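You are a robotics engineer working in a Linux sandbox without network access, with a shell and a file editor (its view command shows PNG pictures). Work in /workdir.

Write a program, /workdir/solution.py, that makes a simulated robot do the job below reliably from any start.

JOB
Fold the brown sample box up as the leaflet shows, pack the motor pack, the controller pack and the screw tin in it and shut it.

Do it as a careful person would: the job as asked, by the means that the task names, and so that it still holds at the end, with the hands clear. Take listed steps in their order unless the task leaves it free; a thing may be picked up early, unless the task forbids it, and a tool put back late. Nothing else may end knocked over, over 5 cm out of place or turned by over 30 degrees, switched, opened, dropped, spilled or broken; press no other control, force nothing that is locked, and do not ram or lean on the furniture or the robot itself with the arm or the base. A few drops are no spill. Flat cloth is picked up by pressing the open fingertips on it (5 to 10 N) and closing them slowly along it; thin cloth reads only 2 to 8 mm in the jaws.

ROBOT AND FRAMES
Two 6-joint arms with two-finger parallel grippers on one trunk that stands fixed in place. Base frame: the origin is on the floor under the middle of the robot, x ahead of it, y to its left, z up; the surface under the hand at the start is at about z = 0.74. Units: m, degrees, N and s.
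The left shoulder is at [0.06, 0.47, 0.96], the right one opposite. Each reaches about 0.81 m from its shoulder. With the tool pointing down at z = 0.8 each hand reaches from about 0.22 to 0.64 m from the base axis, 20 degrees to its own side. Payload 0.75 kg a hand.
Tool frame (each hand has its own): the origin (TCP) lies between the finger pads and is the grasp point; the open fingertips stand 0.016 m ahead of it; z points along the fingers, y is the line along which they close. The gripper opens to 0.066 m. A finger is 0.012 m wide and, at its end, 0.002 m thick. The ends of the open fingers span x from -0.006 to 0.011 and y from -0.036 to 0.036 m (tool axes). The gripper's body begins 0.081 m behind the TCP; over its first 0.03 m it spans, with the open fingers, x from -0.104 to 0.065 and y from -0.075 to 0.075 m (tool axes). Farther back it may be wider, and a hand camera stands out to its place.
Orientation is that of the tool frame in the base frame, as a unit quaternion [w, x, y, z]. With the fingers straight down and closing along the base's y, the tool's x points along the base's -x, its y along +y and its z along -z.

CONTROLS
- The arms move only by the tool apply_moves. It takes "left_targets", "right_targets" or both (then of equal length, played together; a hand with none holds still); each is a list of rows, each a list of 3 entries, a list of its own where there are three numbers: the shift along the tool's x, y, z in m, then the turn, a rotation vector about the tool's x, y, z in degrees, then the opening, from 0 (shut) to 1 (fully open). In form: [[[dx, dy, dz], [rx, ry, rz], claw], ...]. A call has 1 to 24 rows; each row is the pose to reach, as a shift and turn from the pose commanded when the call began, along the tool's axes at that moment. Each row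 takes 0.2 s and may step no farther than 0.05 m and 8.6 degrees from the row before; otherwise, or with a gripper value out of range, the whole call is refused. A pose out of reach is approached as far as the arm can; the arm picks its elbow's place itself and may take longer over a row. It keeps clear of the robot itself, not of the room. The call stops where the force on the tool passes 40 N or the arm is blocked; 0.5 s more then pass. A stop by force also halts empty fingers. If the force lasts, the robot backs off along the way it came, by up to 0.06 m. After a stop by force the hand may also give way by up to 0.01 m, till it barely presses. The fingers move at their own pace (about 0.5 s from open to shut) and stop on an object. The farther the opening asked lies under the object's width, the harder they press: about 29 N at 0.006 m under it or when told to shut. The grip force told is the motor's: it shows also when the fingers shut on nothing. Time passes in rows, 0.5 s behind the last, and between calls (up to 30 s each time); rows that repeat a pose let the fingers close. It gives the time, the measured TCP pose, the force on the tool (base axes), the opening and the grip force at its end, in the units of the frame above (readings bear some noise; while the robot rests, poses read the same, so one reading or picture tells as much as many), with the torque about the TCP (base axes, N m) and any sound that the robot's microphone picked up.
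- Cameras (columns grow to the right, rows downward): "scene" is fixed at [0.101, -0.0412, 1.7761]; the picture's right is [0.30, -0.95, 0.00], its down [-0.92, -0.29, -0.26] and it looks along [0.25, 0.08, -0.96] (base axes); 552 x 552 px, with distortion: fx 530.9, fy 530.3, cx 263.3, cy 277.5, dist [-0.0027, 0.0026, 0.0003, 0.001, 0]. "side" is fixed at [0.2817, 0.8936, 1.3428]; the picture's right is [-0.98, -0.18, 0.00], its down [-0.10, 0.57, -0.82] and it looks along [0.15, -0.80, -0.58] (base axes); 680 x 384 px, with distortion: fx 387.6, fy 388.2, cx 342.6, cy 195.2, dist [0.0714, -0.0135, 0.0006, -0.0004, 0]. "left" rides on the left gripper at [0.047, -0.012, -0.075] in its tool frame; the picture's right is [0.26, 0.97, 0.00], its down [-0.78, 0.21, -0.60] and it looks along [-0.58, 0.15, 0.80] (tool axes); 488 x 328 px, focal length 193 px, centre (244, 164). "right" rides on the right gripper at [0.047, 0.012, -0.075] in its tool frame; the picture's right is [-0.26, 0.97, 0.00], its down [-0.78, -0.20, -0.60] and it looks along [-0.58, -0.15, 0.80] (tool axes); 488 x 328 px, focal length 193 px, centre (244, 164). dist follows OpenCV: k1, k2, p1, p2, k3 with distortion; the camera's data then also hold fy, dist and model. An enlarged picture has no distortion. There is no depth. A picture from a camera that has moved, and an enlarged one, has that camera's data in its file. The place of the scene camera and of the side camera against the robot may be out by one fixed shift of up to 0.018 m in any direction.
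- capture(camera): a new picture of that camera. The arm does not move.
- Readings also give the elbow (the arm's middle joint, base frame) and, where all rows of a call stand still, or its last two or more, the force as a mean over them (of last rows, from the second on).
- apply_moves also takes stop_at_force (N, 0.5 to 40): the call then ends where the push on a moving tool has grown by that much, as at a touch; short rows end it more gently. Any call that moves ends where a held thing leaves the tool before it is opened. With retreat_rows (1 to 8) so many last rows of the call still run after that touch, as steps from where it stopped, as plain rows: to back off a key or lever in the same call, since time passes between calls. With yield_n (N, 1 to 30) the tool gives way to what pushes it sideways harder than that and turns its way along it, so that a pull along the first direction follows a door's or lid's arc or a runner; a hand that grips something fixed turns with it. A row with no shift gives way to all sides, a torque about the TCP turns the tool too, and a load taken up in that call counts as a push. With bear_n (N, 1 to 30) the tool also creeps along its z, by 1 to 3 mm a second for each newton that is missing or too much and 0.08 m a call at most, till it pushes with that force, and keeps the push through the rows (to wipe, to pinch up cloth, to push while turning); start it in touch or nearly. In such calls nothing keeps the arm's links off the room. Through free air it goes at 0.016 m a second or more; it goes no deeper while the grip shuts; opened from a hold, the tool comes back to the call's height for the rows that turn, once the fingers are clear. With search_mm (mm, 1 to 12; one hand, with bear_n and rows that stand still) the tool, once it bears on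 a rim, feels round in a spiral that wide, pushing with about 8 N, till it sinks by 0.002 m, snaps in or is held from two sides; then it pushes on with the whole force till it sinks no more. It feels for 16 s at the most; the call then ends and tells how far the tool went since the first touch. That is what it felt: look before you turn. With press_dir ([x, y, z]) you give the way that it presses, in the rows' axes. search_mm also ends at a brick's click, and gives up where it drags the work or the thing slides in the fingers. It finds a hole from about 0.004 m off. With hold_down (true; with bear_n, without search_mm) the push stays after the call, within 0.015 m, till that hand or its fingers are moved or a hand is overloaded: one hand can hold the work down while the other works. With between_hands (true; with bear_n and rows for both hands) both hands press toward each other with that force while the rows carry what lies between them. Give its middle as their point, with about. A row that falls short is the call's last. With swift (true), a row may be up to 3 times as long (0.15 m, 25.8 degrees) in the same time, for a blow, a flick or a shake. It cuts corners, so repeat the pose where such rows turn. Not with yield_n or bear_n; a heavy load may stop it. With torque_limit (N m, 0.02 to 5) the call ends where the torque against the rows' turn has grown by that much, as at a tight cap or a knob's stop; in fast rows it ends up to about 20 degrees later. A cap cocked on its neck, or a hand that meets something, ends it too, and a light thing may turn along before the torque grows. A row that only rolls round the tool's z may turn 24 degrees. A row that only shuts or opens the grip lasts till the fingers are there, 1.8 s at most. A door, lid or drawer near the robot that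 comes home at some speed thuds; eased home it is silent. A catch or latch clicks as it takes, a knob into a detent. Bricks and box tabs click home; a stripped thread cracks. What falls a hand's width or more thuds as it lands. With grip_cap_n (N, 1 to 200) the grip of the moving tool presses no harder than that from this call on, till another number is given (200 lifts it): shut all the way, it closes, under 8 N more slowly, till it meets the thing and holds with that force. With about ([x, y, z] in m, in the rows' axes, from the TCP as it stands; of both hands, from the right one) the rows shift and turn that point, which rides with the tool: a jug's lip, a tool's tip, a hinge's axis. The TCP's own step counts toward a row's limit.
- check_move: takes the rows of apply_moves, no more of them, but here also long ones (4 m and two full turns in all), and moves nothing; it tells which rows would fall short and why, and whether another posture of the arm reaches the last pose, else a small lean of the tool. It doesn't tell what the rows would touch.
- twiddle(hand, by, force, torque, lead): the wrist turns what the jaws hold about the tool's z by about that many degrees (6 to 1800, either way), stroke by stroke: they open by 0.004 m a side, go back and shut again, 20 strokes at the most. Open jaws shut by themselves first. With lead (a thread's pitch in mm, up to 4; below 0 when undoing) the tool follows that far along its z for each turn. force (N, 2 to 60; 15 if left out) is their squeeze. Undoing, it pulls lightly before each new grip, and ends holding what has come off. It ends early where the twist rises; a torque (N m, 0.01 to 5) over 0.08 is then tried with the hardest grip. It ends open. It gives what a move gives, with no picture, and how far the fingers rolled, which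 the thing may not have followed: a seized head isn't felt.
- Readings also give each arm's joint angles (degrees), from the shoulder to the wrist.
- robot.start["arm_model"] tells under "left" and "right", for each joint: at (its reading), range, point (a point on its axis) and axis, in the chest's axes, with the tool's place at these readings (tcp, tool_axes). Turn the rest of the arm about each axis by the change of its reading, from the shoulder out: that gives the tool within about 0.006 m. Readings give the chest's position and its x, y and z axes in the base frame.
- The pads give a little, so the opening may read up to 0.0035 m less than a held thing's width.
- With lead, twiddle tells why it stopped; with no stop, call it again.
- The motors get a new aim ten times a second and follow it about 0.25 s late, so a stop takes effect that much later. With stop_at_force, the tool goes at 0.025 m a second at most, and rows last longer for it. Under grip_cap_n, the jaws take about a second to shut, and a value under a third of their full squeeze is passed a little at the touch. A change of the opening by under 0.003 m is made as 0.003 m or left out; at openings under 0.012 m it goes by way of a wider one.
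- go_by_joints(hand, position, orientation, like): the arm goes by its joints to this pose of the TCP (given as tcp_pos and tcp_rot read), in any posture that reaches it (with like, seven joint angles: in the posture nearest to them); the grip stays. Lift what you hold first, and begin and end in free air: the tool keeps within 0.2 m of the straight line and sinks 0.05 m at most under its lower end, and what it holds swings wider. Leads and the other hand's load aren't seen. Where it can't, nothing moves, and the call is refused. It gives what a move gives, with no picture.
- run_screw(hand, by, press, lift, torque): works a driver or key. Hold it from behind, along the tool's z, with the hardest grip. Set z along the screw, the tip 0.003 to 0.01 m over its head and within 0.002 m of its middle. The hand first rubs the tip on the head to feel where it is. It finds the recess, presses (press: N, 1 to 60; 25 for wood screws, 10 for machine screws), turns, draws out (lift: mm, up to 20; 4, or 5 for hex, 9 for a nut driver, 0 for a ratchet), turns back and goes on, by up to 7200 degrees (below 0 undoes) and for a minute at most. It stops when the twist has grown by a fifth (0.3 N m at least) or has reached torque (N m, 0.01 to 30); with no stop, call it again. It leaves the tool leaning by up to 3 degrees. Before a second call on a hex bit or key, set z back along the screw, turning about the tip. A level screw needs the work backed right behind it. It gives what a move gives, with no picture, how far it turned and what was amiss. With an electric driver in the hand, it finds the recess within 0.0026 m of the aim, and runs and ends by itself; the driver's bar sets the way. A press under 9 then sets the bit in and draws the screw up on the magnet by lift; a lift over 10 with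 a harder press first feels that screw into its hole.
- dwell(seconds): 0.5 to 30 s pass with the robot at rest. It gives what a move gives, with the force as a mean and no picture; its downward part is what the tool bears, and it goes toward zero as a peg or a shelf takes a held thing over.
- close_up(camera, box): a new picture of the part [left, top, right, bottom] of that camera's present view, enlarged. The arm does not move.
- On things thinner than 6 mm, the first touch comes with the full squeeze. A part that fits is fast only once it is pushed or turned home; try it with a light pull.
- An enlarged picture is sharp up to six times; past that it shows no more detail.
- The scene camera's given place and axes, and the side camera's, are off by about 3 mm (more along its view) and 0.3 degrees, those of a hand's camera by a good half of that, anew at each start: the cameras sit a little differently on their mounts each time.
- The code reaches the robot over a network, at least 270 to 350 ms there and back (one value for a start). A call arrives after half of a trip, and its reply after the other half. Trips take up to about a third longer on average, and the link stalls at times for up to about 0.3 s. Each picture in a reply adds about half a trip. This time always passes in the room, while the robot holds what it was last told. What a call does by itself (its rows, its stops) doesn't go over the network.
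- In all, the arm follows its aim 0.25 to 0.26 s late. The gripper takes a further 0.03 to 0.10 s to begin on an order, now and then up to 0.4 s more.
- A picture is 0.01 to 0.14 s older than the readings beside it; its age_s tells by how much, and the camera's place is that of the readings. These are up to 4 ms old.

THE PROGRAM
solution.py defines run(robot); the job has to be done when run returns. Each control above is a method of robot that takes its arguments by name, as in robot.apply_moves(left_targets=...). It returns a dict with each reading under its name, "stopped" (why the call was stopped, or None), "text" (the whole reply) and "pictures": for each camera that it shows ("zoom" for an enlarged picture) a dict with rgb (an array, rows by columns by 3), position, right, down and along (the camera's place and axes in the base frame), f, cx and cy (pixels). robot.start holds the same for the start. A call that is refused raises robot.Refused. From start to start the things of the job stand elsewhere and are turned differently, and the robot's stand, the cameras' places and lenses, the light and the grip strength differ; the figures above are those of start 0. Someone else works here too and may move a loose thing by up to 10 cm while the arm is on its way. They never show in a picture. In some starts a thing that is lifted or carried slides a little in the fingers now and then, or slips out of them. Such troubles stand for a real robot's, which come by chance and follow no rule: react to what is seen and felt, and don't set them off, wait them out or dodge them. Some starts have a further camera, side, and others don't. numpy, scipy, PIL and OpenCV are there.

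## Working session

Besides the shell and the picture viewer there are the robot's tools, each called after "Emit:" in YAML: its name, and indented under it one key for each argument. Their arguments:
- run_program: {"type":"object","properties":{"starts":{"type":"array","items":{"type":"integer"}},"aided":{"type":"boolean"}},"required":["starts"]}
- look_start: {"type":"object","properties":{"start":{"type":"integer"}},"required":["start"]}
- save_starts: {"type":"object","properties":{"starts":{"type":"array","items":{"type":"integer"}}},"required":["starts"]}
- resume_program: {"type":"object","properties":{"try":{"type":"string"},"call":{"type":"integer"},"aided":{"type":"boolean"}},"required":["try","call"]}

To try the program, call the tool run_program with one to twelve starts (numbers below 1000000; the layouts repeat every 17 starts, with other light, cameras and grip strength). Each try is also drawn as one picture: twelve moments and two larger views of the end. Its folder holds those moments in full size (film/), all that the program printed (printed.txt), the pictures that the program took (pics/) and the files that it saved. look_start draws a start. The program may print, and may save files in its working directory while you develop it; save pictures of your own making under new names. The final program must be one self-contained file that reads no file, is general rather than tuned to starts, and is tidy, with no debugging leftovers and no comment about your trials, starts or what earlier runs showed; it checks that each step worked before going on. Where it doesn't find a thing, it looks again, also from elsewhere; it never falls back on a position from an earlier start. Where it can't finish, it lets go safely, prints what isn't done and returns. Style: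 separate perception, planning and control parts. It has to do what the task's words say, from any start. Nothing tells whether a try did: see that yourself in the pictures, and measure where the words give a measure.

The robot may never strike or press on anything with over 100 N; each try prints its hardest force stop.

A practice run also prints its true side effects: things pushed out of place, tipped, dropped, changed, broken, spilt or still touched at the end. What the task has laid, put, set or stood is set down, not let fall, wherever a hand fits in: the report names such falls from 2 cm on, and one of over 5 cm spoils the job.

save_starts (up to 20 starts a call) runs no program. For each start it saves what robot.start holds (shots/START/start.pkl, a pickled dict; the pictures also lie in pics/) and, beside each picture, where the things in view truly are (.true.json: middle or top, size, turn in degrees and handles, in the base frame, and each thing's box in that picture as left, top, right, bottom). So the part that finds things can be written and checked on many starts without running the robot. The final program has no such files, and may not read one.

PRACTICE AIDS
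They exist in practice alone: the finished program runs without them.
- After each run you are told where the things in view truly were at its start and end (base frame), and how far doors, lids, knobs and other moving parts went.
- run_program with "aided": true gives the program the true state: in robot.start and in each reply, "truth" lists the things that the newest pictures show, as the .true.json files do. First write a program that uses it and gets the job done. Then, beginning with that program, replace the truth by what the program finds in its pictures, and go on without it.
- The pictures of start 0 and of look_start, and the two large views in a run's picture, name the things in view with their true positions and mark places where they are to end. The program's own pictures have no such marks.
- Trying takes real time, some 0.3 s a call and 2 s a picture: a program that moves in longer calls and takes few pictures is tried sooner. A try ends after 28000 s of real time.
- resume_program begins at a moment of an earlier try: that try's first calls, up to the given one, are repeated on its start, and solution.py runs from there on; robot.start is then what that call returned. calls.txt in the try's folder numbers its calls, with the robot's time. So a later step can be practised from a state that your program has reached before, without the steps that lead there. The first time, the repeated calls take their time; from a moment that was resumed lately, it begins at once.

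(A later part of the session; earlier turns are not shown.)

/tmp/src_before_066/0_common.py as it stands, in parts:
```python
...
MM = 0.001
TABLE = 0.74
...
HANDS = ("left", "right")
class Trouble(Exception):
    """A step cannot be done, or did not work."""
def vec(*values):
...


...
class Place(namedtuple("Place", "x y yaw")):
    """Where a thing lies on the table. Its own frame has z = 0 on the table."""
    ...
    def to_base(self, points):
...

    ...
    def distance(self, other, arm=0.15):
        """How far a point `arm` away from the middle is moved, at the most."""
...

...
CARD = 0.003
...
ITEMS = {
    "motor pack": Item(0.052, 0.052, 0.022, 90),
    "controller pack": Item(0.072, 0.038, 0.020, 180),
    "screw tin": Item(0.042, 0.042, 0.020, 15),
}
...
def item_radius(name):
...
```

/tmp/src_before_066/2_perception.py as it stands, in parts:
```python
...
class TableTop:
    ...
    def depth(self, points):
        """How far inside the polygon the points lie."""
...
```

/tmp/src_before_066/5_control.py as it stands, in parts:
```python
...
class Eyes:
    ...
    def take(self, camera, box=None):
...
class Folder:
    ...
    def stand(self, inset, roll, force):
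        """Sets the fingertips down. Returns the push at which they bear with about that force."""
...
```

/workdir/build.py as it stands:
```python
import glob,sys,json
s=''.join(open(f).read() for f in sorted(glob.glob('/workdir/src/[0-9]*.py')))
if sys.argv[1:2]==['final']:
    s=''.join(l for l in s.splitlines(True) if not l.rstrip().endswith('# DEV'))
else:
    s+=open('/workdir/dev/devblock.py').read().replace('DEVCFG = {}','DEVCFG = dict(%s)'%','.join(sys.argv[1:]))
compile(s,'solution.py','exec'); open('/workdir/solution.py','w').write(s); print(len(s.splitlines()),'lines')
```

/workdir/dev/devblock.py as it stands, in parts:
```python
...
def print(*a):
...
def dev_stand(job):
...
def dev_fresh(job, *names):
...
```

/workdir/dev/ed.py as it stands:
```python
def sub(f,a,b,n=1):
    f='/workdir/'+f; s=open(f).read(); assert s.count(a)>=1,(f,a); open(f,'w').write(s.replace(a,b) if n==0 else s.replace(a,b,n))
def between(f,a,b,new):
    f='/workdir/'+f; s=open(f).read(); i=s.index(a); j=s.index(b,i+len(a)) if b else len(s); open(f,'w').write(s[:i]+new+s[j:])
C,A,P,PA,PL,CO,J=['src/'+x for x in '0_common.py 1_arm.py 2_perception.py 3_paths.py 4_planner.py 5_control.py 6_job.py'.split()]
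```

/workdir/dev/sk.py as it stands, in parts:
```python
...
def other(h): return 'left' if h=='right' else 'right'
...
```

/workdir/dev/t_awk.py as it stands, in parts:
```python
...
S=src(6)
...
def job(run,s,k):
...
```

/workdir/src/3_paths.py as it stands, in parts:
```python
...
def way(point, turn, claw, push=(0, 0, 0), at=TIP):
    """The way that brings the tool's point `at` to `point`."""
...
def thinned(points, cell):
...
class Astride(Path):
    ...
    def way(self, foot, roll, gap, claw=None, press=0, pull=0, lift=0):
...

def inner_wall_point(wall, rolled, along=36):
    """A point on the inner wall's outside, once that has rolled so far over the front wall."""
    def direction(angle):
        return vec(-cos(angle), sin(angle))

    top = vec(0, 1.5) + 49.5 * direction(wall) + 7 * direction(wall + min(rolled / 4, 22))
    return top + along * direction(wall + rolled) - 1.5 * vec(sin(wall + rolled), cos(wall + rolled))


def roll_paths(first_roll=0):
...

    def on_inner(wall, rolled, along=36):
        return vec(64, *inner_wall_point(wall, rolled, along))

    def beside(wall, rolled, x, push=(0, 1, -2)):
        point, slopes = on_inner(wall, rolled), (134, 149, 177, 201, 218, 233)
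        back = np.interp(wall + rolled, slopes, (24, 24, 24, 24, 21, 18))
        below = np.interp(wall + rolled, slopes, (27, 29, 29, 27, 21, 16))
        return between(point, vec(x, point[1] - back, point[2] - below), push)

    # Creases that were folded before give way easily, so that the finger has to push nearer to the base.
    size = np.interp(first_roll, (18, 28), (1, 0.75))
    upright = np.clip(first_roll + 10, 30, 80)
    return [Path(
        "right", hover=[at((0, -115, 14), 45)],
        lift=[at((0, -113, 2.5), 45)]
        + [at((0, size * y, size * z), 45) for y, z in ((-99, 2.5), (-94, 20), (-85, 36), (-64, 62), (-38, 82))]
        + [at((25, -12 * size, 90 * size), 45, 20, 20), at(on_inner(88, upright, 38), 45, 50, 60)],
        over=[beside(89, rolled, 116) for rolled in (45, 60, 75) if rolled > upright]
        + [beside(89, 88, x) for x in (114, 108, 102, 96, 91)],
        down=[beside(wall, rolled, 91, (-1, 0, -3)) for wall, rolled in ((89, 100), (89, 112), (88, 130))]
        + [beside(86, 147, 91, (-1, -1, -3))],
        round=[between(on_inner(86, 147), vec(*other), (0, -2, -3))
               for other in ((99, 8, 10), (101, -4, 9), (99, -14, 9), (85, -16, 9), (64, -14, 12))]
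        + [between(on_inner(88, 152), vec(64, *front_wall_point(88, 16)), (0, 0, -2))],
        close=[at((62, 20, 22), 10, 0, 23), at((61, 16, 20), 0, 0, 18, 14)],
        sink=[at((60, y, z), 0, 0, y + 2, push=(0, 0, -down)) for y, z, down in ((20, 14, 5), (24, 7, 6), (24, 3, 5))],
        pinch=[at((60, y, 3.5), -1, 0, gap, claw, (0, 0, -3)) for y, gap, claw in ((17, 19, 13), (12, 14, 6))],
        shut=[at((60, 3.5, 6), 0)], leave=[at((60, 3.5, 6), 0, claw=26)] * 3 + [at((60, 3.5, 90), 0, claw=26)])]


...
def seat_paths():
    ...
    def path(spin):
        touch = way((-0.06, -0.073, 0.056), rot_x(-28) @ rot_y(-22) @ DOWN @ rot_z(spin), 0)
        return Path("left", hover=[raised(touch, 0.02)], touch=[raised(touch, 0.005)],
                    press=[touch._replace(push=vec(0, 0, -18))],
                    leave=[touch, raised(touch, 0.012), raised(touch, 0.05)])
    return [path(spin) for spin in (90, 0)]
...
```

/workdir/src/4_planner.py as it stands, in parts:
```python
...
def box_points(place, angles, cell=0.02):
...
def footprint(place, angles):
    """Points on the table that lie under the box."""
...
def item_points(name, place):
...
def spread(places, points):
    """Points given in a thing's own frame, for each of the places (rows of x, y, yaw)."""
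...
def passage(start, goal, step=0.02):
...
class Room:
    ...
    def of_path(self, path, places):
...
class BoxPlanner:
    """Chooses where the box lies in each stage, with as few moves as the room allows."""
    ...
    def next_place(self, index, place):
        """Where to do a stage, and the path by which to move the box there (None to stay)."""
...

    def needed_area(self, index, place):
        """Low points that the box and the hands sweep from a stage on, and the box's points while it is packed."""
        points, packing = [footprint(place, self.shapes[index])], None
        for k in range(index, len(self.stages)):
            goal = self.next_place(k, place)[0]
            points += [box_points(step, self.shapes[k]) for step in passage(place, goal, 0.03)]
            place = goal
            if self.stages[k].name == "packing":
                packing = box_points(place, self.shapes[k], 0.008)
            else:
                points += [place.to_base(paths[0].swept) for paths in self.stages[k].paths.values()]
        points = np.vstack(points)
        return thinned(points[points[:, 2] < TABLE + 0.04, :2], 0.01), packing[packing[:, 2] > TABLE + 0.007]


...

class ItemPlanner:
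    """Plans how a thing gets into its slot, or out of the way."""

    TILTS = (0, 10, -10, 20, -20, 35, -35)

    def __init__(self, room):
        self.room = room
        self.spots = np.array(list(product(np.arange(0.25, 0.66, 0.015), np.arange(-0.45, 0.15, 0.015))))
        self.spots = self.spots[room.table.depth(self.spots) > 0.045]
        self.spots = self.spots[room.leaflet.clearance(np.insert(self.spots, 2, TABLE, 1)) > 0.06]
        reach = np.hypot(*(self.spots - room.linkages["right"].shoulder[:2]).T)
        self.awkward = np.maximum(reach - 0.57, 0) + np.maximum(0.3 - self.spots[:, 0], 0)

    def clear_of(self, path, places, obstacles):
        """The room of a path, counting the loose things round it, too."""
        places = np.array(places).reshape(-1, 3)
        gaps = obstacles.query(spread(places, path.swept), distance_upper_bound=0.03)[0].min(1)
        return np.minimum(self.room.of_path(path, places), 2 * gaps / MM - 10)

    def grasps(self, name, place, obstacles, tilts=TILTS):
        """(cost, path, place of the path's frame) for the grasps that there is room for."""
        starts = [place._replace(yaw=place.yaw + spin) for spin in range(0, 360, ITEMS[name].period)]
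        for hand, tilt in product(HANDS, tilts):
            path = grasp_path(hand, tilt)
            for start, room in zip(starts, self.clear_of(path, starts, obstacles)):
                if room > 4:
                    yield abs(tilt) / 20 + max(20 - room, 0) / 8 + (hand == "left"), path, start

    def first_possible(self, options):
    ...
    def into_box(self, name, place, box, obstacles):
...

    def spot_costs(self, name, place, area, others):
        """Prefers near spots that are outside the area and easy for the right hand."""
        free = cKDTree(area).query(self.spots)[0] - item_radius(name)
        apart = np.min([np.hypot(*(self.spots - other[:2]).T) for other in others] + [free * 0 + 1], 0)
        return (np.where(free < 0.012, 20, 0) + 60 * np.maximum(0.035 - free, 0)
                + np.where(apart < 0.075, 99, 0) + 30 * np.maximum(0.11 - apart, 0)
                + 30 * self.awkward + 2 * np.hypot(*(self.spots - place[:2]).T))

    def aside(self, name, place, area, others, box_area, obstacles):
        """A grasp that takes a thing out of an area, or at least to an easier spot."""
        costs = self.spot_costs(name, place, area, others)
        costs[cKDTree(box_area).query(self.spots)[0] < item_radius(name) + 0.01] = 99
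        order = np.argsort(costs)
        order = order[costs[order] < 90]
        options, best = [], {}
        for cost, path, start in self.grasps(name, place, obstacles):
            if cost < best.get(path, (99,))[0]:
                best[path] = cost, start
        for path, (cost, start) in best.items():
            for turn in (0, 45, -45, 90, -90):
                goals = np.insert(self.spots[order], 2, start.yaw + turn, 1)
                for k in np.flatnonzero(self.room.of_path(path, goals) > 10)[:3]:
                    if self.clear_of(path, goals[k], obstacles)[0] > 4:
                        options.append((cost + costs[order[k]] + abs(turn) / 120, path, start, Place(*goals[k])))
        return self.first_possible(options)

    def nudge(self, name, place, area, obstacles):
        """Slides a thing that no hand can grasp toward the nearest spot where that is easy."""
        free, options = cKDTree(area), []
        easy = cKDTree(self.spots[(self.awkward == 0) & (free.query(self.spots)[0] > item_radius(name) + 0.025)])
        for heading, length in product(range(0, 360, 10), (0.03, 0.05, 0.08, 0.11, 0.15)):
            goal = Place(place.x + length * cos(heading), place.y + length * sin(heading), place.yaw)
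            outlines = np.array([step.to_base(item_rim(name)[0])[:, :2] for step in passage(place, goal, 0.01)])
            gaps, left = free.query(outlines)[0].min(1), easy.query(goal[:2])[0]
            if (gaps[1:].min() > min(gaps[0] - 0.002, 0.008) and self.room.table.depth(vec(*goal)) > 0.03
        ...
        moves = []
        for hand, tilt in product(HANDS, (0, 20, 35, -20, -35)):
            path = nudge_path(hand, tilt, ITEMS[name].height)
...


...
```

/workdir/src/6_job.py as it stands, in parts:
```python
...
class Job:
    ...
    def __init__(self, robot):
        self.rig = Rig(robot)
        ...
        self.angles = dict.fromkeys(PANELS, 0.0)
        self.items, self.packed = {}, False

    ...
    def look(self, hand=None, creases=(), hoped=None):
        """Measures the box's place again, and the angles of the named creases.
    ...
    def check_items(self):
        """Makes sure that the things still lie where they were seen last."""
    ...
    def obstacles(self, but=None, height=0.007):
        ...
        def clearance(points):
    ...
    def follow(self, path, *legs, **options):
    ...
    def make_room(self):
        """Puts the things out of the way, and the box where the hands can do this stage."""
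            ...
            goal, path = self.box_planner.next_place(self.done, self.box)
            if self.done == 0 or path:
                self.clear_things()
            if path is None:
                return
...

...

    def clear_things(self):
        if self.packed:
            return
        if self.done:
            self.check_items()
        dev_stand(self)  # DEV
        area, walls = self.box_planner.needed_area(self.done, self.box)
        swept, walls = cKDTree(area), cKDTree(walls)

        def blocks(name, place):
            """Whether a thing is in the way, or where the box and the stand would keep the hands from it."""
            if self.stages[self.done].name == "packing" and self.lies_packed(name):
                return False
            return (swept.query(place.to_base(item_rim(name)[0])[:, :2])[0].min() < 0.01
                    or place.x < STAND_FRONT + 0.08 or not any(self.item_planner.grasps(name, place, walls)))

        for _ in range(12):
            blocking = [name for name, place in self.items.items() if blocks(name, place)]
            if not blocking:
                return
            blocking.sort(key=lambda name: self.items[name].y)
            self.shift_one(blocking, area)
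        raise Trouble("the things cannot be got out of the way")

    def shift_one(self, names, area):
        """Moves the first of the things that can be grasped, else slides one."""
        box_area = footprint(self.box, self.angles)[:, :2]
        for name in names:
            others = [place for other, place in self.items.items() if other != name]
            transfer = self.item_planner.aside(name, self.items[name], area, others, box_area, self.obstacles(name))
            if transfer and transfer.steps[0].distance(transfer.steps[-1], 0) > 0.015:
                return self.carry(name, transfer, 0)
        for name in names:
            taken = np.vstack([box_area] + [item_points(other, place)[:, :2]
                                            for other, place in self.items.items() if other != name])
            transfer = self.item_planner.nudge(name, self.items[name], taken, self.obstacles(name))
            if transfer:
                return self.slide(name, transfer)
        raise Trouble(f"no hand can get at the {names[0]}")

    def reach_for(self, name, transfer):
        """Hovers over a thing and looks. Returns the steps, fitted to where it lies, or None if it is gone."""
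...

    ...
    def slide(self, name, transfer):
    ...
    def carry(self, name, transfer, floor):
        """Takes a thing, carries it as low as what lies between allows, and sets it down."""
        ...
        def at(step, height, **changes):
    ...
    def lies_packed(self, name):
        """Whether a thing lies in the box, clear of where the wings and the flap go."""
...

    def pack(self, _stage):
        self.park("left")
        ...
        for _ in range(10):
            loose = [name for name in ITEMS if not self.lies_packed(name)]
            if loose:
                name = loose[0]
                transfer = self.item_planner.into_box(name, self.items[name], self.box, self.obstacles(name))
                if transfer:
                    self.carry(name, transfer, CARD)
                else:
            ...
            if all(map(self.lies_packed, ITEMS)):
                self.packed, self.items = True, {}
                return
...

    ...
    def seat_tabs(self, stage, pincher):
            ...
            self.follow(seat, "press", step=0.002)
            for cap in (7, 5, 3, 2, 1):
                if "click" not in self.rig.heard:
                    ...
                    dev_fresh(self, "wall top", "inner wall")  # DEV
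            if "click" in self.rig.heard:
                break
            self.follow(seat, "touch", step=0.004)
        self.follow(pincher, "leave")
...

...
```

View /workdir/v/m.png

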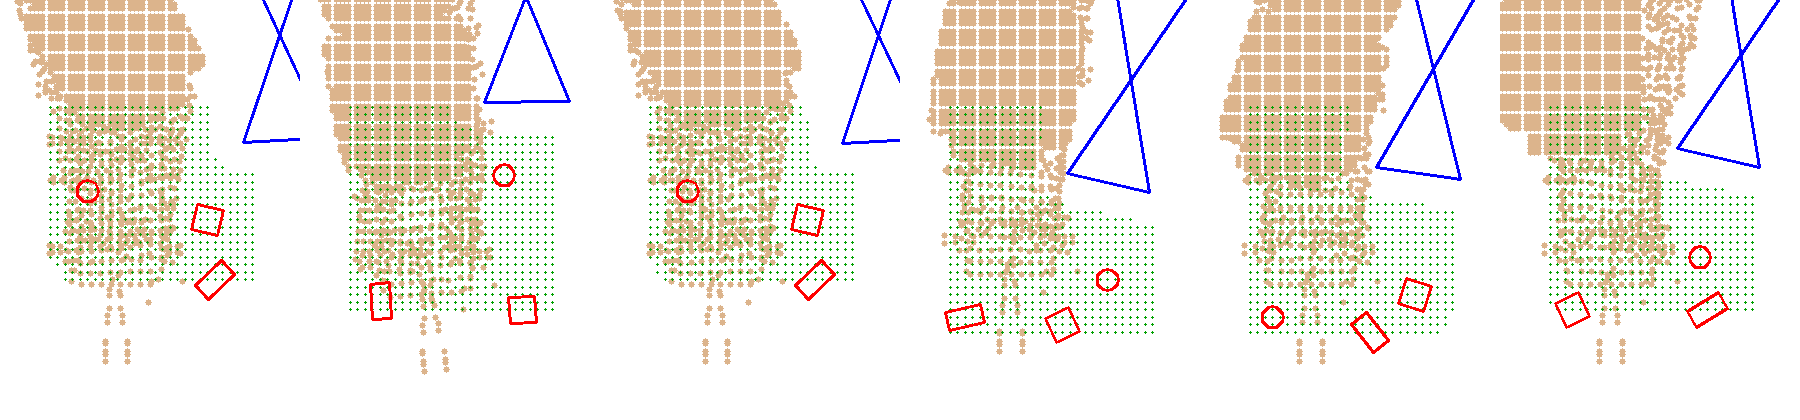

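```bash
cd /workdir; cat > /tmp/e.py <<'E'
import sys; sys.path.insert(0,'dev')
from ed import *
between(PL,'    def needed_area(self','class ItemPlanner','''    def needs(self, index, place):
        """What the stages from one on need, up to the packing."""
        areas, walls = [footprint(place, self.shapes[index])], None
        for k, stage in list(enumerate(self.stages))[index:]:
            goal = self.next_place(k, place)[0]
            points = [box_points(step, self.shapes[k]) for step in passage(place, goal, 0.03)]
            place = goal
            if stage.name == "packing":
                areas.append(np.vstack(points))
                walls = box_points(place, self.shapes[k], 0.008)
                break
            areas.append(np.vstack(points + [place.to_base(paths[0].swept) for paths in stage.paths.values()]))
        now, ever = (cKDTree(thinned(points[points[:, 2] < TABLE + 0.04, :2], 0.01))
                     for points in (np.vstack(areas[:2]), np.vstack(areas)))
        return Needs(now, ever, cKDTree(walls[walls[:, 2] > TABLE + 0.007]))


# Points on the table that the box and the hands sweep in the next stage and in any, and the box's while it is packed.
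Needs = namedtuple("Needs", "now ever walls")
# One move of a thing: the path, and its frame's places on the way.
Transfer = namedtuple("Transfer", "path steps")


''')
between(PL,'    def spot_costs(self','    def nudge(self','''    def spot_costs(self, name, place, area, others):
        """Prefers near spots that are well outside the area and easy for the right hand."""
        free = area.query(self.spots)[0] - item_radius(name)
        apart = np.min([np.hypot(*(self.spots - other[:2]).T) for other in others] + [np.ones_like(free)], 0)
        way_there = np.hypot(*(self.spots - place[:2]).T)
        costs = (60 * np.maximum(0.035 - free, 0) + 30 * np.maximum(0.11 - apart, 0) + 30 * self.awkward + 2 * way_there)
        return np.where((free < 0.015) | (apart < 0.075) | (way_there < 0.015), np.inf, costs)

    def aside(self, name, place, area, others, obstacles, walls):
        """A grasp that takes a thing out of an area, to where it can be taken again once the `walls` stand."""
        costs = self.spot_costs(name, place, area, others)
        order = np.argsort(costs)[:min(np.isfinite(costs).sum(), 150)]
        options, best = [], {}
        for cost, path, start in self.grasps(name, place, obstacles) if order.size else ():
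            best[path] = sorted(best.get(path, []) + [(cost, start)])[:2]
        for path, starts in best.items():
            for (cost, start), turn in product(starts, (0, 45, -45, 90, -90)):
                goals = np.insert(self.spots[order], 2, start.yaw + turn, 1)
                rooms = self.clear_of(path, goals, obstacles, walls)
                options += [(cost + costs[order[k]] + abs(turn) / 120 + max(16 - rooms[k], 0) / 8, path, start, Place(*goals[k]))
                            for k in np.flatnonzero(rooms > 6)[:4]]
        return self.first_possible(options)

''')
between(PL,'    def clear_of(self','    def grasps(','''    def clear_of(self, path, places, *obstacles):
        """The room of a path, counting the loose things round it, too."""
        places = np.array(places).reshape(-1, 3)
        room = self.room.of_path(path, places)
        for tree in obstacles:
            hopeful = room > -10
            gaps = tree.query(spread(places[hopeful], path.swept), distance_upper_bound=0.03)[0].min(1)
            room[hopeful] = np.minimum(room[hopeful], 2 * gaps / MM - 10)
        return room

''')
between(J,'    def clear_things(self','    def reach_for(','''    def clear_things(self):
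        """Gets the things out of the way of this stage, and of the later ones as far as there is room."""
        dev_stand(self)  # DEV
        needs = self.box_planner.needs(self.done, self.box)
        for _ in range(12):
            places = {name: place for name, place in sorted(self.items.items(), key=lambda item: item[1].y)
                      if not (self.stages[self.done].name == "packing" and self.lies_packed(name))}
            now, ever = ([name for name, place in places.items() if area.query(item_points(name, place)[:, :2])[0].min() < 0.01]
                         for area in (needs.now, needs.ever))
            hemmed = [name for name, place in places.items() if not any(self.item_planner.grasps(name, place, needs.walls))]
            stuck = [name for name in hemmed if not any(self.item_planner.grasps(name, places[name], self.obstacles(name)))]
            if not (self.set_aside(ever + hemmed, needs.ever, needs.walls) or self.nudge(stuck)
                    or self.set_aside(now, needs.now) or self.nudge(now)):
                break
        if now:
            raise Trouble(f"the {now[0]} cannot be got out of the way")

    def set_aside(self, names, area, *walls):
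        """Carries one of the things out of an area, if that is possible."""
        for name in names:
            others = [place for other, place in self.items.items() if other != name]
            transfer = self.item_planner.aside(name, self.items[name], area, others, self.obstacles(name), *walls)
            if transfer:
                self.carry(name, transfer, 0)
                return True
        return False

    def nudge(self, names):
        """Slides one of the things toward an easier spot, if that is possible."""
        for name in names:
            taken = np.vstack([footprint(self.box, self.angles)]
                              + [item_points(other, place) for other, place in self.items.items() if other != name])
            transfer = self.item_planner.nudge(name, self.items[name], taken[:, :2], self.obstacles(name))
            if transfer:
                self.slide(name, transfer)
                return True
        return False

''')
sub(PL,'others, obstacles, walls):','others, obstacles, *walls):')
sub(PL,'self.clear_of(path, goals, obstacles, walls)','self.clear_of(path, goals, obstacles, *walls)')
sub(J,'''            if self.done == 0 or path:
                self.clear_things()
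''','''            if self.done and path and self.items:
                self.check_items()
            if self.items:
                self.clear_things()
''')
sub(J,'''        self.items, self.packed = {}, False''','''        self.items = {}''')
sub(J,'''                self.packed, self.items = True, {}''','''                self.items = {}''')
between(J,'''            if loose:
                name = loose[0]''','''            self.check_items()
            self.look()''','''            for name in loose:
                transfer = self.item_planner.into_box(name, self.items[name], self.box, self.obstacles(name))
                if transfer:
                    self.carry(name, transfer, CARD)
                    break
            else:
                area = cKDTree(footprint(self.box, self.angles)[:, :2])
                if loose and not (self.set_aside(loose, area) or self.nudge(loose)):
                    raise Trouble(f"no hand can get at the {loose[0]}")
            if loose:
                continue
''')
E
python3 /tmp/e.py; cat > dev/t_clear.py <<'E'
from t_awk import *
import glob,cv2
S.dev_note=lambda *a:None; S.dev_stand=lambda *a:None
def load(s):
    r=[r for r in ('066','065','064','063') if glob.glob(f'/workdir/runs/{r}_start{s}/check0.pkl')][0]
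    j=job(r,s,0); j.box_planner=S.BoxPlanner(j.room,j.stages); j.log=[]
    def mv(kind):
        def f(name,t,*a):
            j.items[name]=t.steps[-1]._replace(yaw=j.items[name].yaw+t.steps[-1].yaw-t.steps[0].yaw); j.log.append(f"{kind}{t.path.hand[0]}{j.done} {name[:3]} {t.steps[-1].x:.2f},{t.steps[-1].y:.2f}" if not(a and a[0]) else 'P'+t.path.hand[0]+name[0]); return True
        return f
    def move_box(path,goal): j.box=goal; j.log.append(f'B{j.done}')
    j.carry,j.slide,j.move_box=mv('C'),mv('N'),move_box; j.check_items=j.look=lambda:None; j.park=lambda h:None
    j.start=(j.box,dict(j.items)); return j
def sim(j,items=None,kick=None):
    j.box,j.items=j.start[0],dict(items or j.start[1]); j.angles=dict.fromkeys(S.PANELS,0.); j.log.clear()
    try:
        for j.done,st in enumerate(j.stages[:10]):
            if kick and kick[0]==j.done:
                n=list(j.items)[kick[1].integers(3)]; j.items[n]=rnd(j,n,{k:v for k,v in j.items.items() if k!=n},kick[1],j.items[n]); j.log.append(f'KICK {n[:3]} {np.round(j.items[n],2)}')
            j.make_room(); j.angles|=st.angles
        j.pack(None); return 'ok'
    except S.Trouble as t: return f'FAIL {j.done} {t}'
def rnd(j,n,others,g,near=None):
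    fp=S.cKDTree(S.footprint(j.box,j.angles)[:,:2])
    for _ in range(999):
        p=S.Place(g.uniform(.21,.64),g.uniform(-.29,.1),g.uniform(-180,180)) if near is None else S.Place(*(np.array(near)+g.uniform(-1,1,3)*(.07,.07,30)))
        pts=S.item_points(n,p)
        if p.x>.205 and p.x<.65 and fp.query(pts[:,:2])[0].min()>.02 and j.room.table.depth(np.array(p))>.04 and j.room.leaflet.clearance(pts).min()>.04 and all(p.distance(o,0)>.085 for o in others.values()): return p
    return near
if __name__=='__main__':
    for s in map(int,sys.argv[1].split(',')):
        j=load(s); t=time.time(); print(s,sim(j),*j.log,round(time.time()-t),sep='|',flush=True); g=np.random.default_rng(s)
        for k in range(int(sys.argv[2]) if len(sys.argv)>2 else 0):
            j.box=j.start[0]; j.angles=dict.fromkeys(S.PANELS,0.); it={}
            for n in S.ITEMS: it[n]=rnd(j,n,it,g)
            r=sim(j,it) if k%2==0 else sim(j,None,(g.choice([0,9,9]),g))
            if r!='ok' or len(j.log)>14: print('   ',k,r,[np.round(p,2).tolist() for p in it.values()] if k%2==0 else '',*j.log,sep='|',flush=True)
E
cd dev; (python3 t_clear.py 17,18,19,20,21,22,23,24,25 > /tmp/a.txt 2>&1 & python3 t_clear.py 9,27,28,12,13,31,15,16 > /tmp/b.txt 2>&1; wait); cat /tmp/a.txt /tmp/b.txt
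```

```text
17|ok|Cr0 mot 0.52,-0.28|B2|Prm|Prc|Cr9 scr 0.55,-0.18|Prs|2
18|ok|Cr0 mot 0.30,-0.31|B1|B3|Prm|Pls|Cr9 con 0.55,-0.18|Prc|2
19|ok|Cr0 con 0.54,-0.31|B0|B3|Prm|Prc|Prs|2
20|ok|Cr0 mot 0.49,-0.31|Cr0 scr 0.31,-0.28|Cr0 con 0.58,-0.25|B2|Prm|Prc|Prs|2
21|ok|Cr0 con 0.58,-0.21|Cr0 mot 0.57,-0.10|Cl0 scr 0.25,-0.06|B2|Cr2 scr 0.66,-0.15|Prm|Prc|Cr9 scr 0.57,-0.21|Prs|2
22|ok|Cr0 con 0.49,-0.31|Cr0 mot 0.58,-0.24|Cr0 scr 0.30,-0.28|B1|B3|Prm|Prc|Prs|2
23|ok|Cr0 mot 0.55,-0.30|Cr0 scr 0.31,-0.30|Cr0 con 0.58,-0.19|B1|B3|Prm|Prc|Prs|2
24|ok|Cr0 con 0.30,-0.31|Cr0 scr 0.52,-0.30|Cr0 mot 0.61,-0.31|B3|Prm|Prc|Prs|2
25|ok|Cr0 mot 0.60,-0.27|Nr0 con 0.34,-0.12|Cr0 con 0.27,-0.27|B1|B3|B6|Prm|Prc|Cr9 scr 0.54,-0.16|Prs|3
9|ok|Cr0 mot 0.49,-0.34|Cr0 con 0.60,-0.28|Cr0 scr 0.31,-0.30|B1|B3|Prm|Prc|Prs|3
27|ok|Cr0 mot 0.58,-0.28|Cr0 con 0.34,-0.31|B0|B2|B6|Prm|Prc|Prs|2
28|ok|Cr0 mot 0.52,-0.31|Cl0 con 0.57,-0.01|B1|B3|Prm|Prs|Nr9 con 0.54,-0.16|Prc|2
12|ok|Cr0 scr 0.58,-0.25|Cr0 con 0.60,-0.16|Cl0 mot 0.58,0.02|B1|B3|B6|Prc|Prs|Nl9 mot 0.51,-0.07|Prm|3
13|ok|Cr0 mot 0.55,-0.30|Cr0 con 0.30,-0.31|B1|B3|Prm|Prc|Prs|2
31|ok|Cr0 mot 0.48,-0.30|Cr0 scr 0.57,-0.21|Cr0 con 0.28,-0.28|B1|B3|Prm|Prc|Prs|2
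15|ok|Cr0 con 0.49,-0.34|Cr0 scr 0.31,-0.30|B1|B3|Prm|Prc|Prs|2
16|ok|Cr0 con 0.57,-0.27|Cr0 scr 0.55,-0.16|Cr0 mot 0.28,-0.27|B1|B3|Prm|Prc|Prs|2
```

```bash
cd /workdir; cat > /tmp/e.py <<'E'
import sys; sys.path.insert(0,'dev')
from ed import *
between(J,'''            loose = [name for name in ITEMS if not self.lies_packed(name)]''','''            self.check_items()
            self.look()''','''            loose = [name for name in ITEMS if not self.lies_packed(name)]
            if any(map(self.bring_on, loose)):
                continue
            if loose:
                raise Trouble(f"no hand can get at the {loose[0]}")
''')
sub(J,'''    def pack(self, _stage):''','''    def bring_on(self, name):
        """Puts a thing into the box, else where it is easier to take. Tells whether either was possible."""
        transfer = self.item_planner.into_box(name, self.items[name], self.box, self.obstacles(name))
        if transfer:
            self.carry(name, transfer, CARD)
            return True
        return self.set_aside([name], cKDTree(footprint(self.box, self.angles)[:, :2])) or self.nudge([name])

    def pack(self, _stage):''')
E
python3 /tmp/e.py; cd dev; (python3 t_clear.py 17,18,19,20,21,22,23,24,25 16 > /tmp/a.txt 2>&1 & python3 t_clear.py 9,27,28,12,13,31,15,16 16 > /tmp/b.txt 2>&1; wait); cat /tmp/a.txt /tmp/b.txt | cut -c1-330
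```

```text
17|ok|Cr0 mot 0.52,-0.28|B2|Prm|Prc|Cr9 scr 0.55,-0.18|Prs|2
18|ok|Cr0 mot 0.30,-0.31|B1|B3|Prm|Cr9 con 0.55,-0.18|Prc|Pls|2
   |7|FAIL 9 no hand can get at the screw tin||Cr0 mot 0.30,-0.31|B1|B3|KICK scr [0.6  0.02 0.4 ]|Prm|Cr9 con 0.55,-0.18|Prc
19|ok|Cr0 con 0.54,-0.31|B0|B3|Prm|Prc|Prs|2
20|ok|Cr0 mot 0.49,-0.31|Cr0 scr 0.31,-0.28|Cr0 con 0.58,-0.25|B2|Prm|Prc|Prs|2
21|ok|Cr0 con 0.58,-0.21|Cr0 mot 0.57,-0.10|Cl0 scr 0.25,-0.06|B2|Cr2 scr 0.66,-0.15|Prm|Prc|Cr9 scr 0.57,-0.21|Prs|2
   |6|FAIL 9 not all the things are in the box|[[0.63, -0.12, -73.62], [0.56, 0.1, -78.94], [0.45, -0.11, 67.44]]|Cr0 scr 0.57,-0.21|Cl0 con 0.58,0.02|B2|Cr9 mot 0.45,-0.19|Prm|Cl9 con 0.54,-0.03|Cl9 con 0.54,-0.01|Cl9 con 0.54,-0.03|Cl9 con 0.54,-0.01|Cl9 con 0.54,-0.03|Cl9 con 0.54,-0.01|Cl9 con 0.54,-0.03|Cl9 con 0.54,-0.01
   |10|FAIL 9 no hand can get at the screw tin|[[0.32, -0.08, 176.58], [0.43, -0.18, 121.95], [0.6, 0.0, -62.84]]|Cr0 con 0.58,-0.21|Cr0 mot 0.57,-0.10|B2|Prm|Prc
22|ok|Cr0 con 0.49,-0.31|Cr0 mot 0.58,-0.24|Cr0 scr 0.30,-0.28|B1|B3|Prm|Prc|Prs|2
23|ok|Cr0 mot 0.55,-0.30|Cr0 scr 0.31,-0.30|Cr0 con 0.58,-0.19|B1|B3|Prm|Prc|Prs|3
24|ok|Cr0 con 0.30,-0.31|Cr0 scr 0.52,-0.30|Cr0 mot 0.61,-0.31|B3|Prm|Prc|Prs|2
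25|ok|Cr0 mot 0.60,-0.27|Nr0 con 0.34,-0.12|Cr0 con 0.27,-0.27|B1|B3|B6|Prm|Prc|Cr9 scr 0.54,-0.16|Prs|3
   |0|FAIL 9 no hand can get at the motor pack|[[0.64, 0.02, -136.34], [0.33, -0.13, -44.61], [0.24, -0.17, -34.8]]|Cr0 scr 0.57,-0.27|Cr0 con 0.27,-0.27|B1|B3|B6|Prc|Prs
   |2|FAIL 9 not all the things are in the box|[[0.33, -0.26, 41.39], [0.57, -0.01, 154.18], [0.54, -0.1, -55.73]]|Cr0 mot 0.60,-0.27|B1|B3|B6|Prm|Cl9 con 0.54,0.02|Cl9 con 0.55,0.02|Cl9 con 0.54,0.02|Cl9 con 0.55,0.02|Cl9 con 0.54,0.02|Cl9 con 0.55,0.02|Cl9 con 0.54,0.02|Cl9 con 0.55,0.02|Cl9 con 0.54,0.02
9|ok|Cr0 mot 0.49,-0.34|Cr0 con 0.60,-0.28|Cr0 scr 0.31,-0.30|B1|B3|Prm|Prc|Prs|3
27|ok|Cr0 mot 0.58,-0.28|Cr0 con 0.34,-0.31|B0|B2|B6|Prm|Prc|Prs|3
28|ok|Cr0 mot 0.52,-0.31|Cl0 con 0.57,-0.01|B1|B3|Prm|Nr9 con 0.54,-0.16|Prc|Prs|3
   |13|FAIL 9 no hand can get at the controller pack||Cr0 mot 0.52,-0.31|Cl0 con 0.57,-0.01|B1|B3|KICK con [  0.58   0.02 -14.74]|Prm|Prs
12|ok|Cr0 scr 0.58,-0.25|Cr0 con 0.60,-0.16|Cl0 mot 0.58,0.02|B1|B3|B6|Cl9 mot 0.52,-0.04|Prm|Prc|Prs|2
   |9|FAIL 9 no hand can get at the motor pack||Cr0 scr 0.58,-0.25|Cr0 con 0.60,-0.16|Cl0 mot 0.58,0.02|B1|B3|B6|KICK mot [  0.63   0.04 -62.36]|Prc|Prs
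   |14|FAIL 9 no hand can get at the controller pack|[[0.32, -0.27, 28.78], [0.63, 0.0, 145.7], [0.35, -0.12, 30.28]]|Cr0 mot 0.58,-0.27|Cr0 scr 0.27,-0.24|B1|B3|B6|Prm|Prs
13|ok|Cr0 mot 0.55,-0.30|Cr0 con 0.30,-0.31|B1|B3|Prm|Prc|Prs|2
   |0|FAIL 9 no hand can get at the motor pack|[[0.58, 0.04, 111.97], [0.32, -0.26, 160.73], [0.47, -0.29, 147.75]]|Cr0 scr 0.51,-0.31|Cr0 con 0.30,-0.31|B1|B3|Prc|Prs
   |6|FAIL 9 no hand can get at the controller pack|[[0.56, -0.09, 2.69], [0.52, -0.0, -15.97], [0.41, -0.14, 90.81]]|Cr0 scr 0.31,-0.30|Cl0 con 0.58,0.03|B1|B3|Prm|Prs
31|ok|Cr0 mot 0.48,-0.30|Cr0 scr 0.57,-0.21|Cr0 con 0.28,-0.28|B1|B3|Prm|Prc|Prs|2
15|ok|Cr0 con 0.49,-0.34|Cr0 scr 0.31,-0.30|B1|B3|Prm|Prc|Prs|3
16|ok|Cr0 con 0.57,-0.27|Cr0 scr 0.55,-0.16|Cr0 mot 0.28,-0.27|B1|B3|Prm|Prc|Prs|2
```

```bash
cd /workdir; cat > /tmp/e.py <<'E'
import sys; sys.path.insert(0,'dev')
from ed import *
sub(PL,'''        reach = np.hypot(*(self.spots - room.linkages["right"].shoulder[:2]).T)
        self.awkward = np.maximum(reach - 0.57, 0) + np.maximum(0.3 - self.spots[:, 0], 0)
''','''
    def awkwardness(self, spots):
        """How far spots lie outside the right hand's easy reach."""
        reach = np.linalg.norm(spots - self.room.linkages["right"].shoulder[:2], axis=-1)
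        return np.maximum(reach - 0.57, 0) + np.maximum(0.3 - spots[..., 0], 0)
''')
between(PL,'    def spot_costs(self','        order = np.argsort(costs)[:min','''    def spot_costs(self, name, place, area, others, worst):
        """Prefers near spots that are well outside the area and easy for the right hand."""
        free, awkward = area.query(self.spots)[0] - item_radius(name), self.awkwardness(self.spots)
        apart = np.min([np.hypot(*(self.spots - other[:2]).T) for other in others] + [np.ones_like(free)], 0)
        way_there = np.hypot(*(self.spots - place[:2]).T)
        costs = 60 * np.maximum(0.035 - free, 0) + 30 * np.maximum(0.11 - apart, 0) + 30 * awkward + 2 * way_there
        return np.where((free < 0.015) | (apart < 0.075) | (way_there < 0.015) | (awkward > worst), np.inf, costs)

    def aside(self, name, place, area, others, worst, obstacles, *walls):
        """A grasp that takes a thing out of an area, to a spot that is no more awkward than `worst`
        and where it can be taken again once the `walls` stand."""
        costs = self.spot_costs(name, place, area, others, worst)
''')
sub(PL,'''self.spots[(self.awkward == 0) & (free.query(self.spots)[0] > item_radius(name) + 0.025)])''','''self.spots[(self.awkwardness(self.spots) == 0)
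                                  & (free.query(self.spots)[0] > item_radius(name) + 0.025)])''')
sub(PL,'product(HANDS, (0, 20, 35, -20, -35))','product(HANDS, (0, 20, 35, 50, -20, -35))')
between(J,'            hemmed = [name','    def nudge(self','''            hard = [name for name, place in places.items()
                    if all(path.hand == "left" for _, path, _ in self.item_planner.grasps(name, place, needs.walls))]
            if not (self.set_aside(ever + hard, needs.ever, 0.08, needs.walls) or self.make_easier(hard, needs.now)
                    or self.set_aside(now, needs.now) or self.nudge(now)):
                break
        if now:
            raise Trouble(f"the {now[0]} cannot be got out of the way")

    def set_aside(self, names, area, worst=np.inf, *walls):
        """Carries one of the things out of an area, if that is possible."""
        for name in names:
            others = [place for other, place in self.items.items() if other != name]
            transfer = self.item_planner.aside(name, self.items[name], area, others, worst, self.obstacles(name), *walls)
            if transfer:
                self.carry(name, transfer, 0)
                return True
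        return False

    def make_easier(self, names, area):
        """Brings one of the things nearer to the right hand's easy reach, if that is possible."""
        return any(self.set_aside([name], area, max(0, self.item_planner.awkwardness(vec(*self.items[name][:2])) - 0.03))
                   or self.nudge([name]) for name in names)

''')
sub(J,'''        return self.set_aside([name], cKDTree(footprint(self.box, self.angles)[:, :2])) or self.nudge([name])''','''        return self.make_easier([name], cKDTree(footprint(self.box, self.angles)[:, :2]))''')
E
python3 /tmp/e.py; cd dev; (python3 t_clear.py 17,18,19,20,21,22,23,24,25 20 > /tmp/a.txt 2>&1 & python3 t_clear.py 9,27,28,12,13,31,15,16 20 > /tmp/b.txt 2>&1; wait); cat /tmp/a.txt /tmp/b.txt | cut -c1-330
```

```text
17|ok|Cr0 mot 0.52,-0.28|B2|Prm|Prc|Cr9 scr 0.55,-0.18|Prs|2
18|ok|Cr0 mot 0.30,-0.31|Cl0 scr 0.54,-0.04|B1|B3|Prm|Cr9 con 0.55,-0.18|Prc|Prs|2
19|ok|Cr0 con 0.54,-0.31|B0|B3|Prm|Prc|Prs|2
20|ok|Cr0 mot 0.49,-0.31|Cr0 scr 0.31,-0.28|Cr0 con 0.58,-0.25|B2|Prm|Prc|Prs|2
21|ok|Cr0 con 0.58,-0.21|Cr0 mot 0.57,-0.10|Cl0 scr 0.25,-0.06|B2|Cr2 scr 0.51,-0.21|Cr2 scr 0.66,-0.21|Prm|Prc|Prs|2
22|ok|Cr0 con 0.49,-0.31|Cr0 mot 0.58,-0.24|Cr0 scr 0.30,-0.28|B1|B3|Prm|Prc|Prs|2
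23|ok|Cr0 mot 0.55,-0.30|Cr0 scr 0.31,-0.30|Cr0 con 0.58,-0.19|B1|B3|Prm|Prc|Prs|2
24|ok|Cr0 con 0.30,-0.31|Cr0 scr 0.52,-0.30|Cr0 mot 0.61,-0.31|B3|Prm|Prc|Prs|2
25|ok|Cr0 mot 0.60,-0.27|Nr0 con 0.34,-0.12|Cr0 con 0.27,-0.27|B1|B3|B6|Prm|Prc|Cr9 scr 0.54,-0.16|Prs|3
9|ok|Cr0 mot 0.49,-0.34|Cr0 con 0.60,-0.28|Cr0 scr 0.31,-0.30|B1|B3|Prm|Prc|Prs|3
27|ok|Cr0 mot 0.58,-0.28|Cr0 con 0.34,-0.31|B0|B2|B6|Prm|Prc|Prs|2
28|ok|Cr0 mot 0.52,-0.31|Cl0 con 0.43,-0.10|Cr0 con 0.30,-0.31|B1|B3|Prm|Prc|Prs|2
12|ok|Cr0 scr 0.58,-0.25|Cr0 con 0.60,-0.16|Cl0 mot 0.45,-0.06|Cr0 mot 0.57,-0.07|B1|B3|B6|Prm|Prc|Prs|2
13|ok|Cr0 mot 0.55,-0.30|Cr0 con 0.30,-0.31|B1|B3|Prm|Prc|Prs|2
31|ok|Cr0 mot 0.48,-0.30|Cr0 scr 0.57,-0.21|Cr0 con 0.28,-0.28|B1|B3|Prm|Prc|Prs|2
15|ok|Cr0 con 0.49,-0.34|Cr0 scr 0.31,-0.30|B1|B3|Prm|Prc|Prs|2
16|ok|Cr0 con 0.57,-0.27|Cr0 scr 0.55,-0.16|Cr0 mot 0.28,-0.27|B1|B3|Prm|Prc|Prs|2
```

```bash
cd /workdir; cat > /tmp/e.py <<'E'
import sys; sys.path.insert(0,'dev')
from ed import *
sub(PA,'''    def on_inner(wall, rolled, along=36):
        return vec(64, *inner_wall_point(wall, rolled, along))
''','''    def on_inner(wall, rolled):
        # Starting near the top and drawing outward makes the lower of the two creases give way, too.
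        return vec(64, *inner_wall_point(wall, rolled, np.interp(rolled, (40, 88, 112), (24, 31, 36))))
''')
sub(PA,'def inner_wall_point(wall, rolled, along=36):','def inner_wall_point(wall, rolled, along):')
sub(PA,'(24, 24, 24, 24, 21, 18))','(24, 24, 22, 24, 21, 18))')
sub(PA,'(27, 29, 29, 27, 21, 16))','(27, 28, 28, 27, 21, 16))')
sub(PA,'''((-99, 2.5), (-94, 20), (-85, 36), (-64, 62), (-38, 82))]
        + [at((25, -12 * size, 90 * size), 45, 20, 20), at(on_inner(88, upright, 38), 45, 50, 60)],''','''((-99, 2.5), (-94, 20), (-84, 35), (-60, 57), (-34, 72))]
        + [at((25, -11 * size, 79 * size), 45, 20, 20), at(on_inner(88, upright), 45, 50, 60)],''')
sub(PA,'''size = np.interp(first_roll, (18, 28), (1, 0.75))''','''size = np.interp(first_roll, (22, 32), (1, 0.8))''')
sub(PA,'''        shut=[at((60, 3.5, 6), 0)], leave=[''','''        shut=[at((60, 3.5, 6), 0)], ease=[at((60, 3.5, 6), 0, claw=13)],
        leave=[''')
sub(PA,'''                    press=[touch._replace(push=vec(0, 0, -18))],
''','''                    press=[touch._replace(push=vec(0, 0, -18))], harder=[touch._replace(push=vec(0, 0, -22))],
''')
between(J,'''            for cap in (7, 5, 3, 2, 1):''','''            if "click" in self.rig.heard:
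                break
            self.follow(seat, "touch", step=0.004)''','''            for path, leg, cap in ((pincher, "shut", 7), (pincher, "shut", 5), (pincher, "shut", 3), (seat, "harder", None),
                                   (pincher, "shut", 2), (pincher, "ease", 3), (pincher, "shut", 3), (pincher, "shut", 1)):
                if "click" not in self.rig.heard:
                    self.follow(path, leg, hold=4, cap=cap)
                    dev_fresh(self, "wall top", "inner wall")  # DEV
''')
E
python3 /tmp/e.py; python3 build.py until=5
```

```text
2874 lines
```

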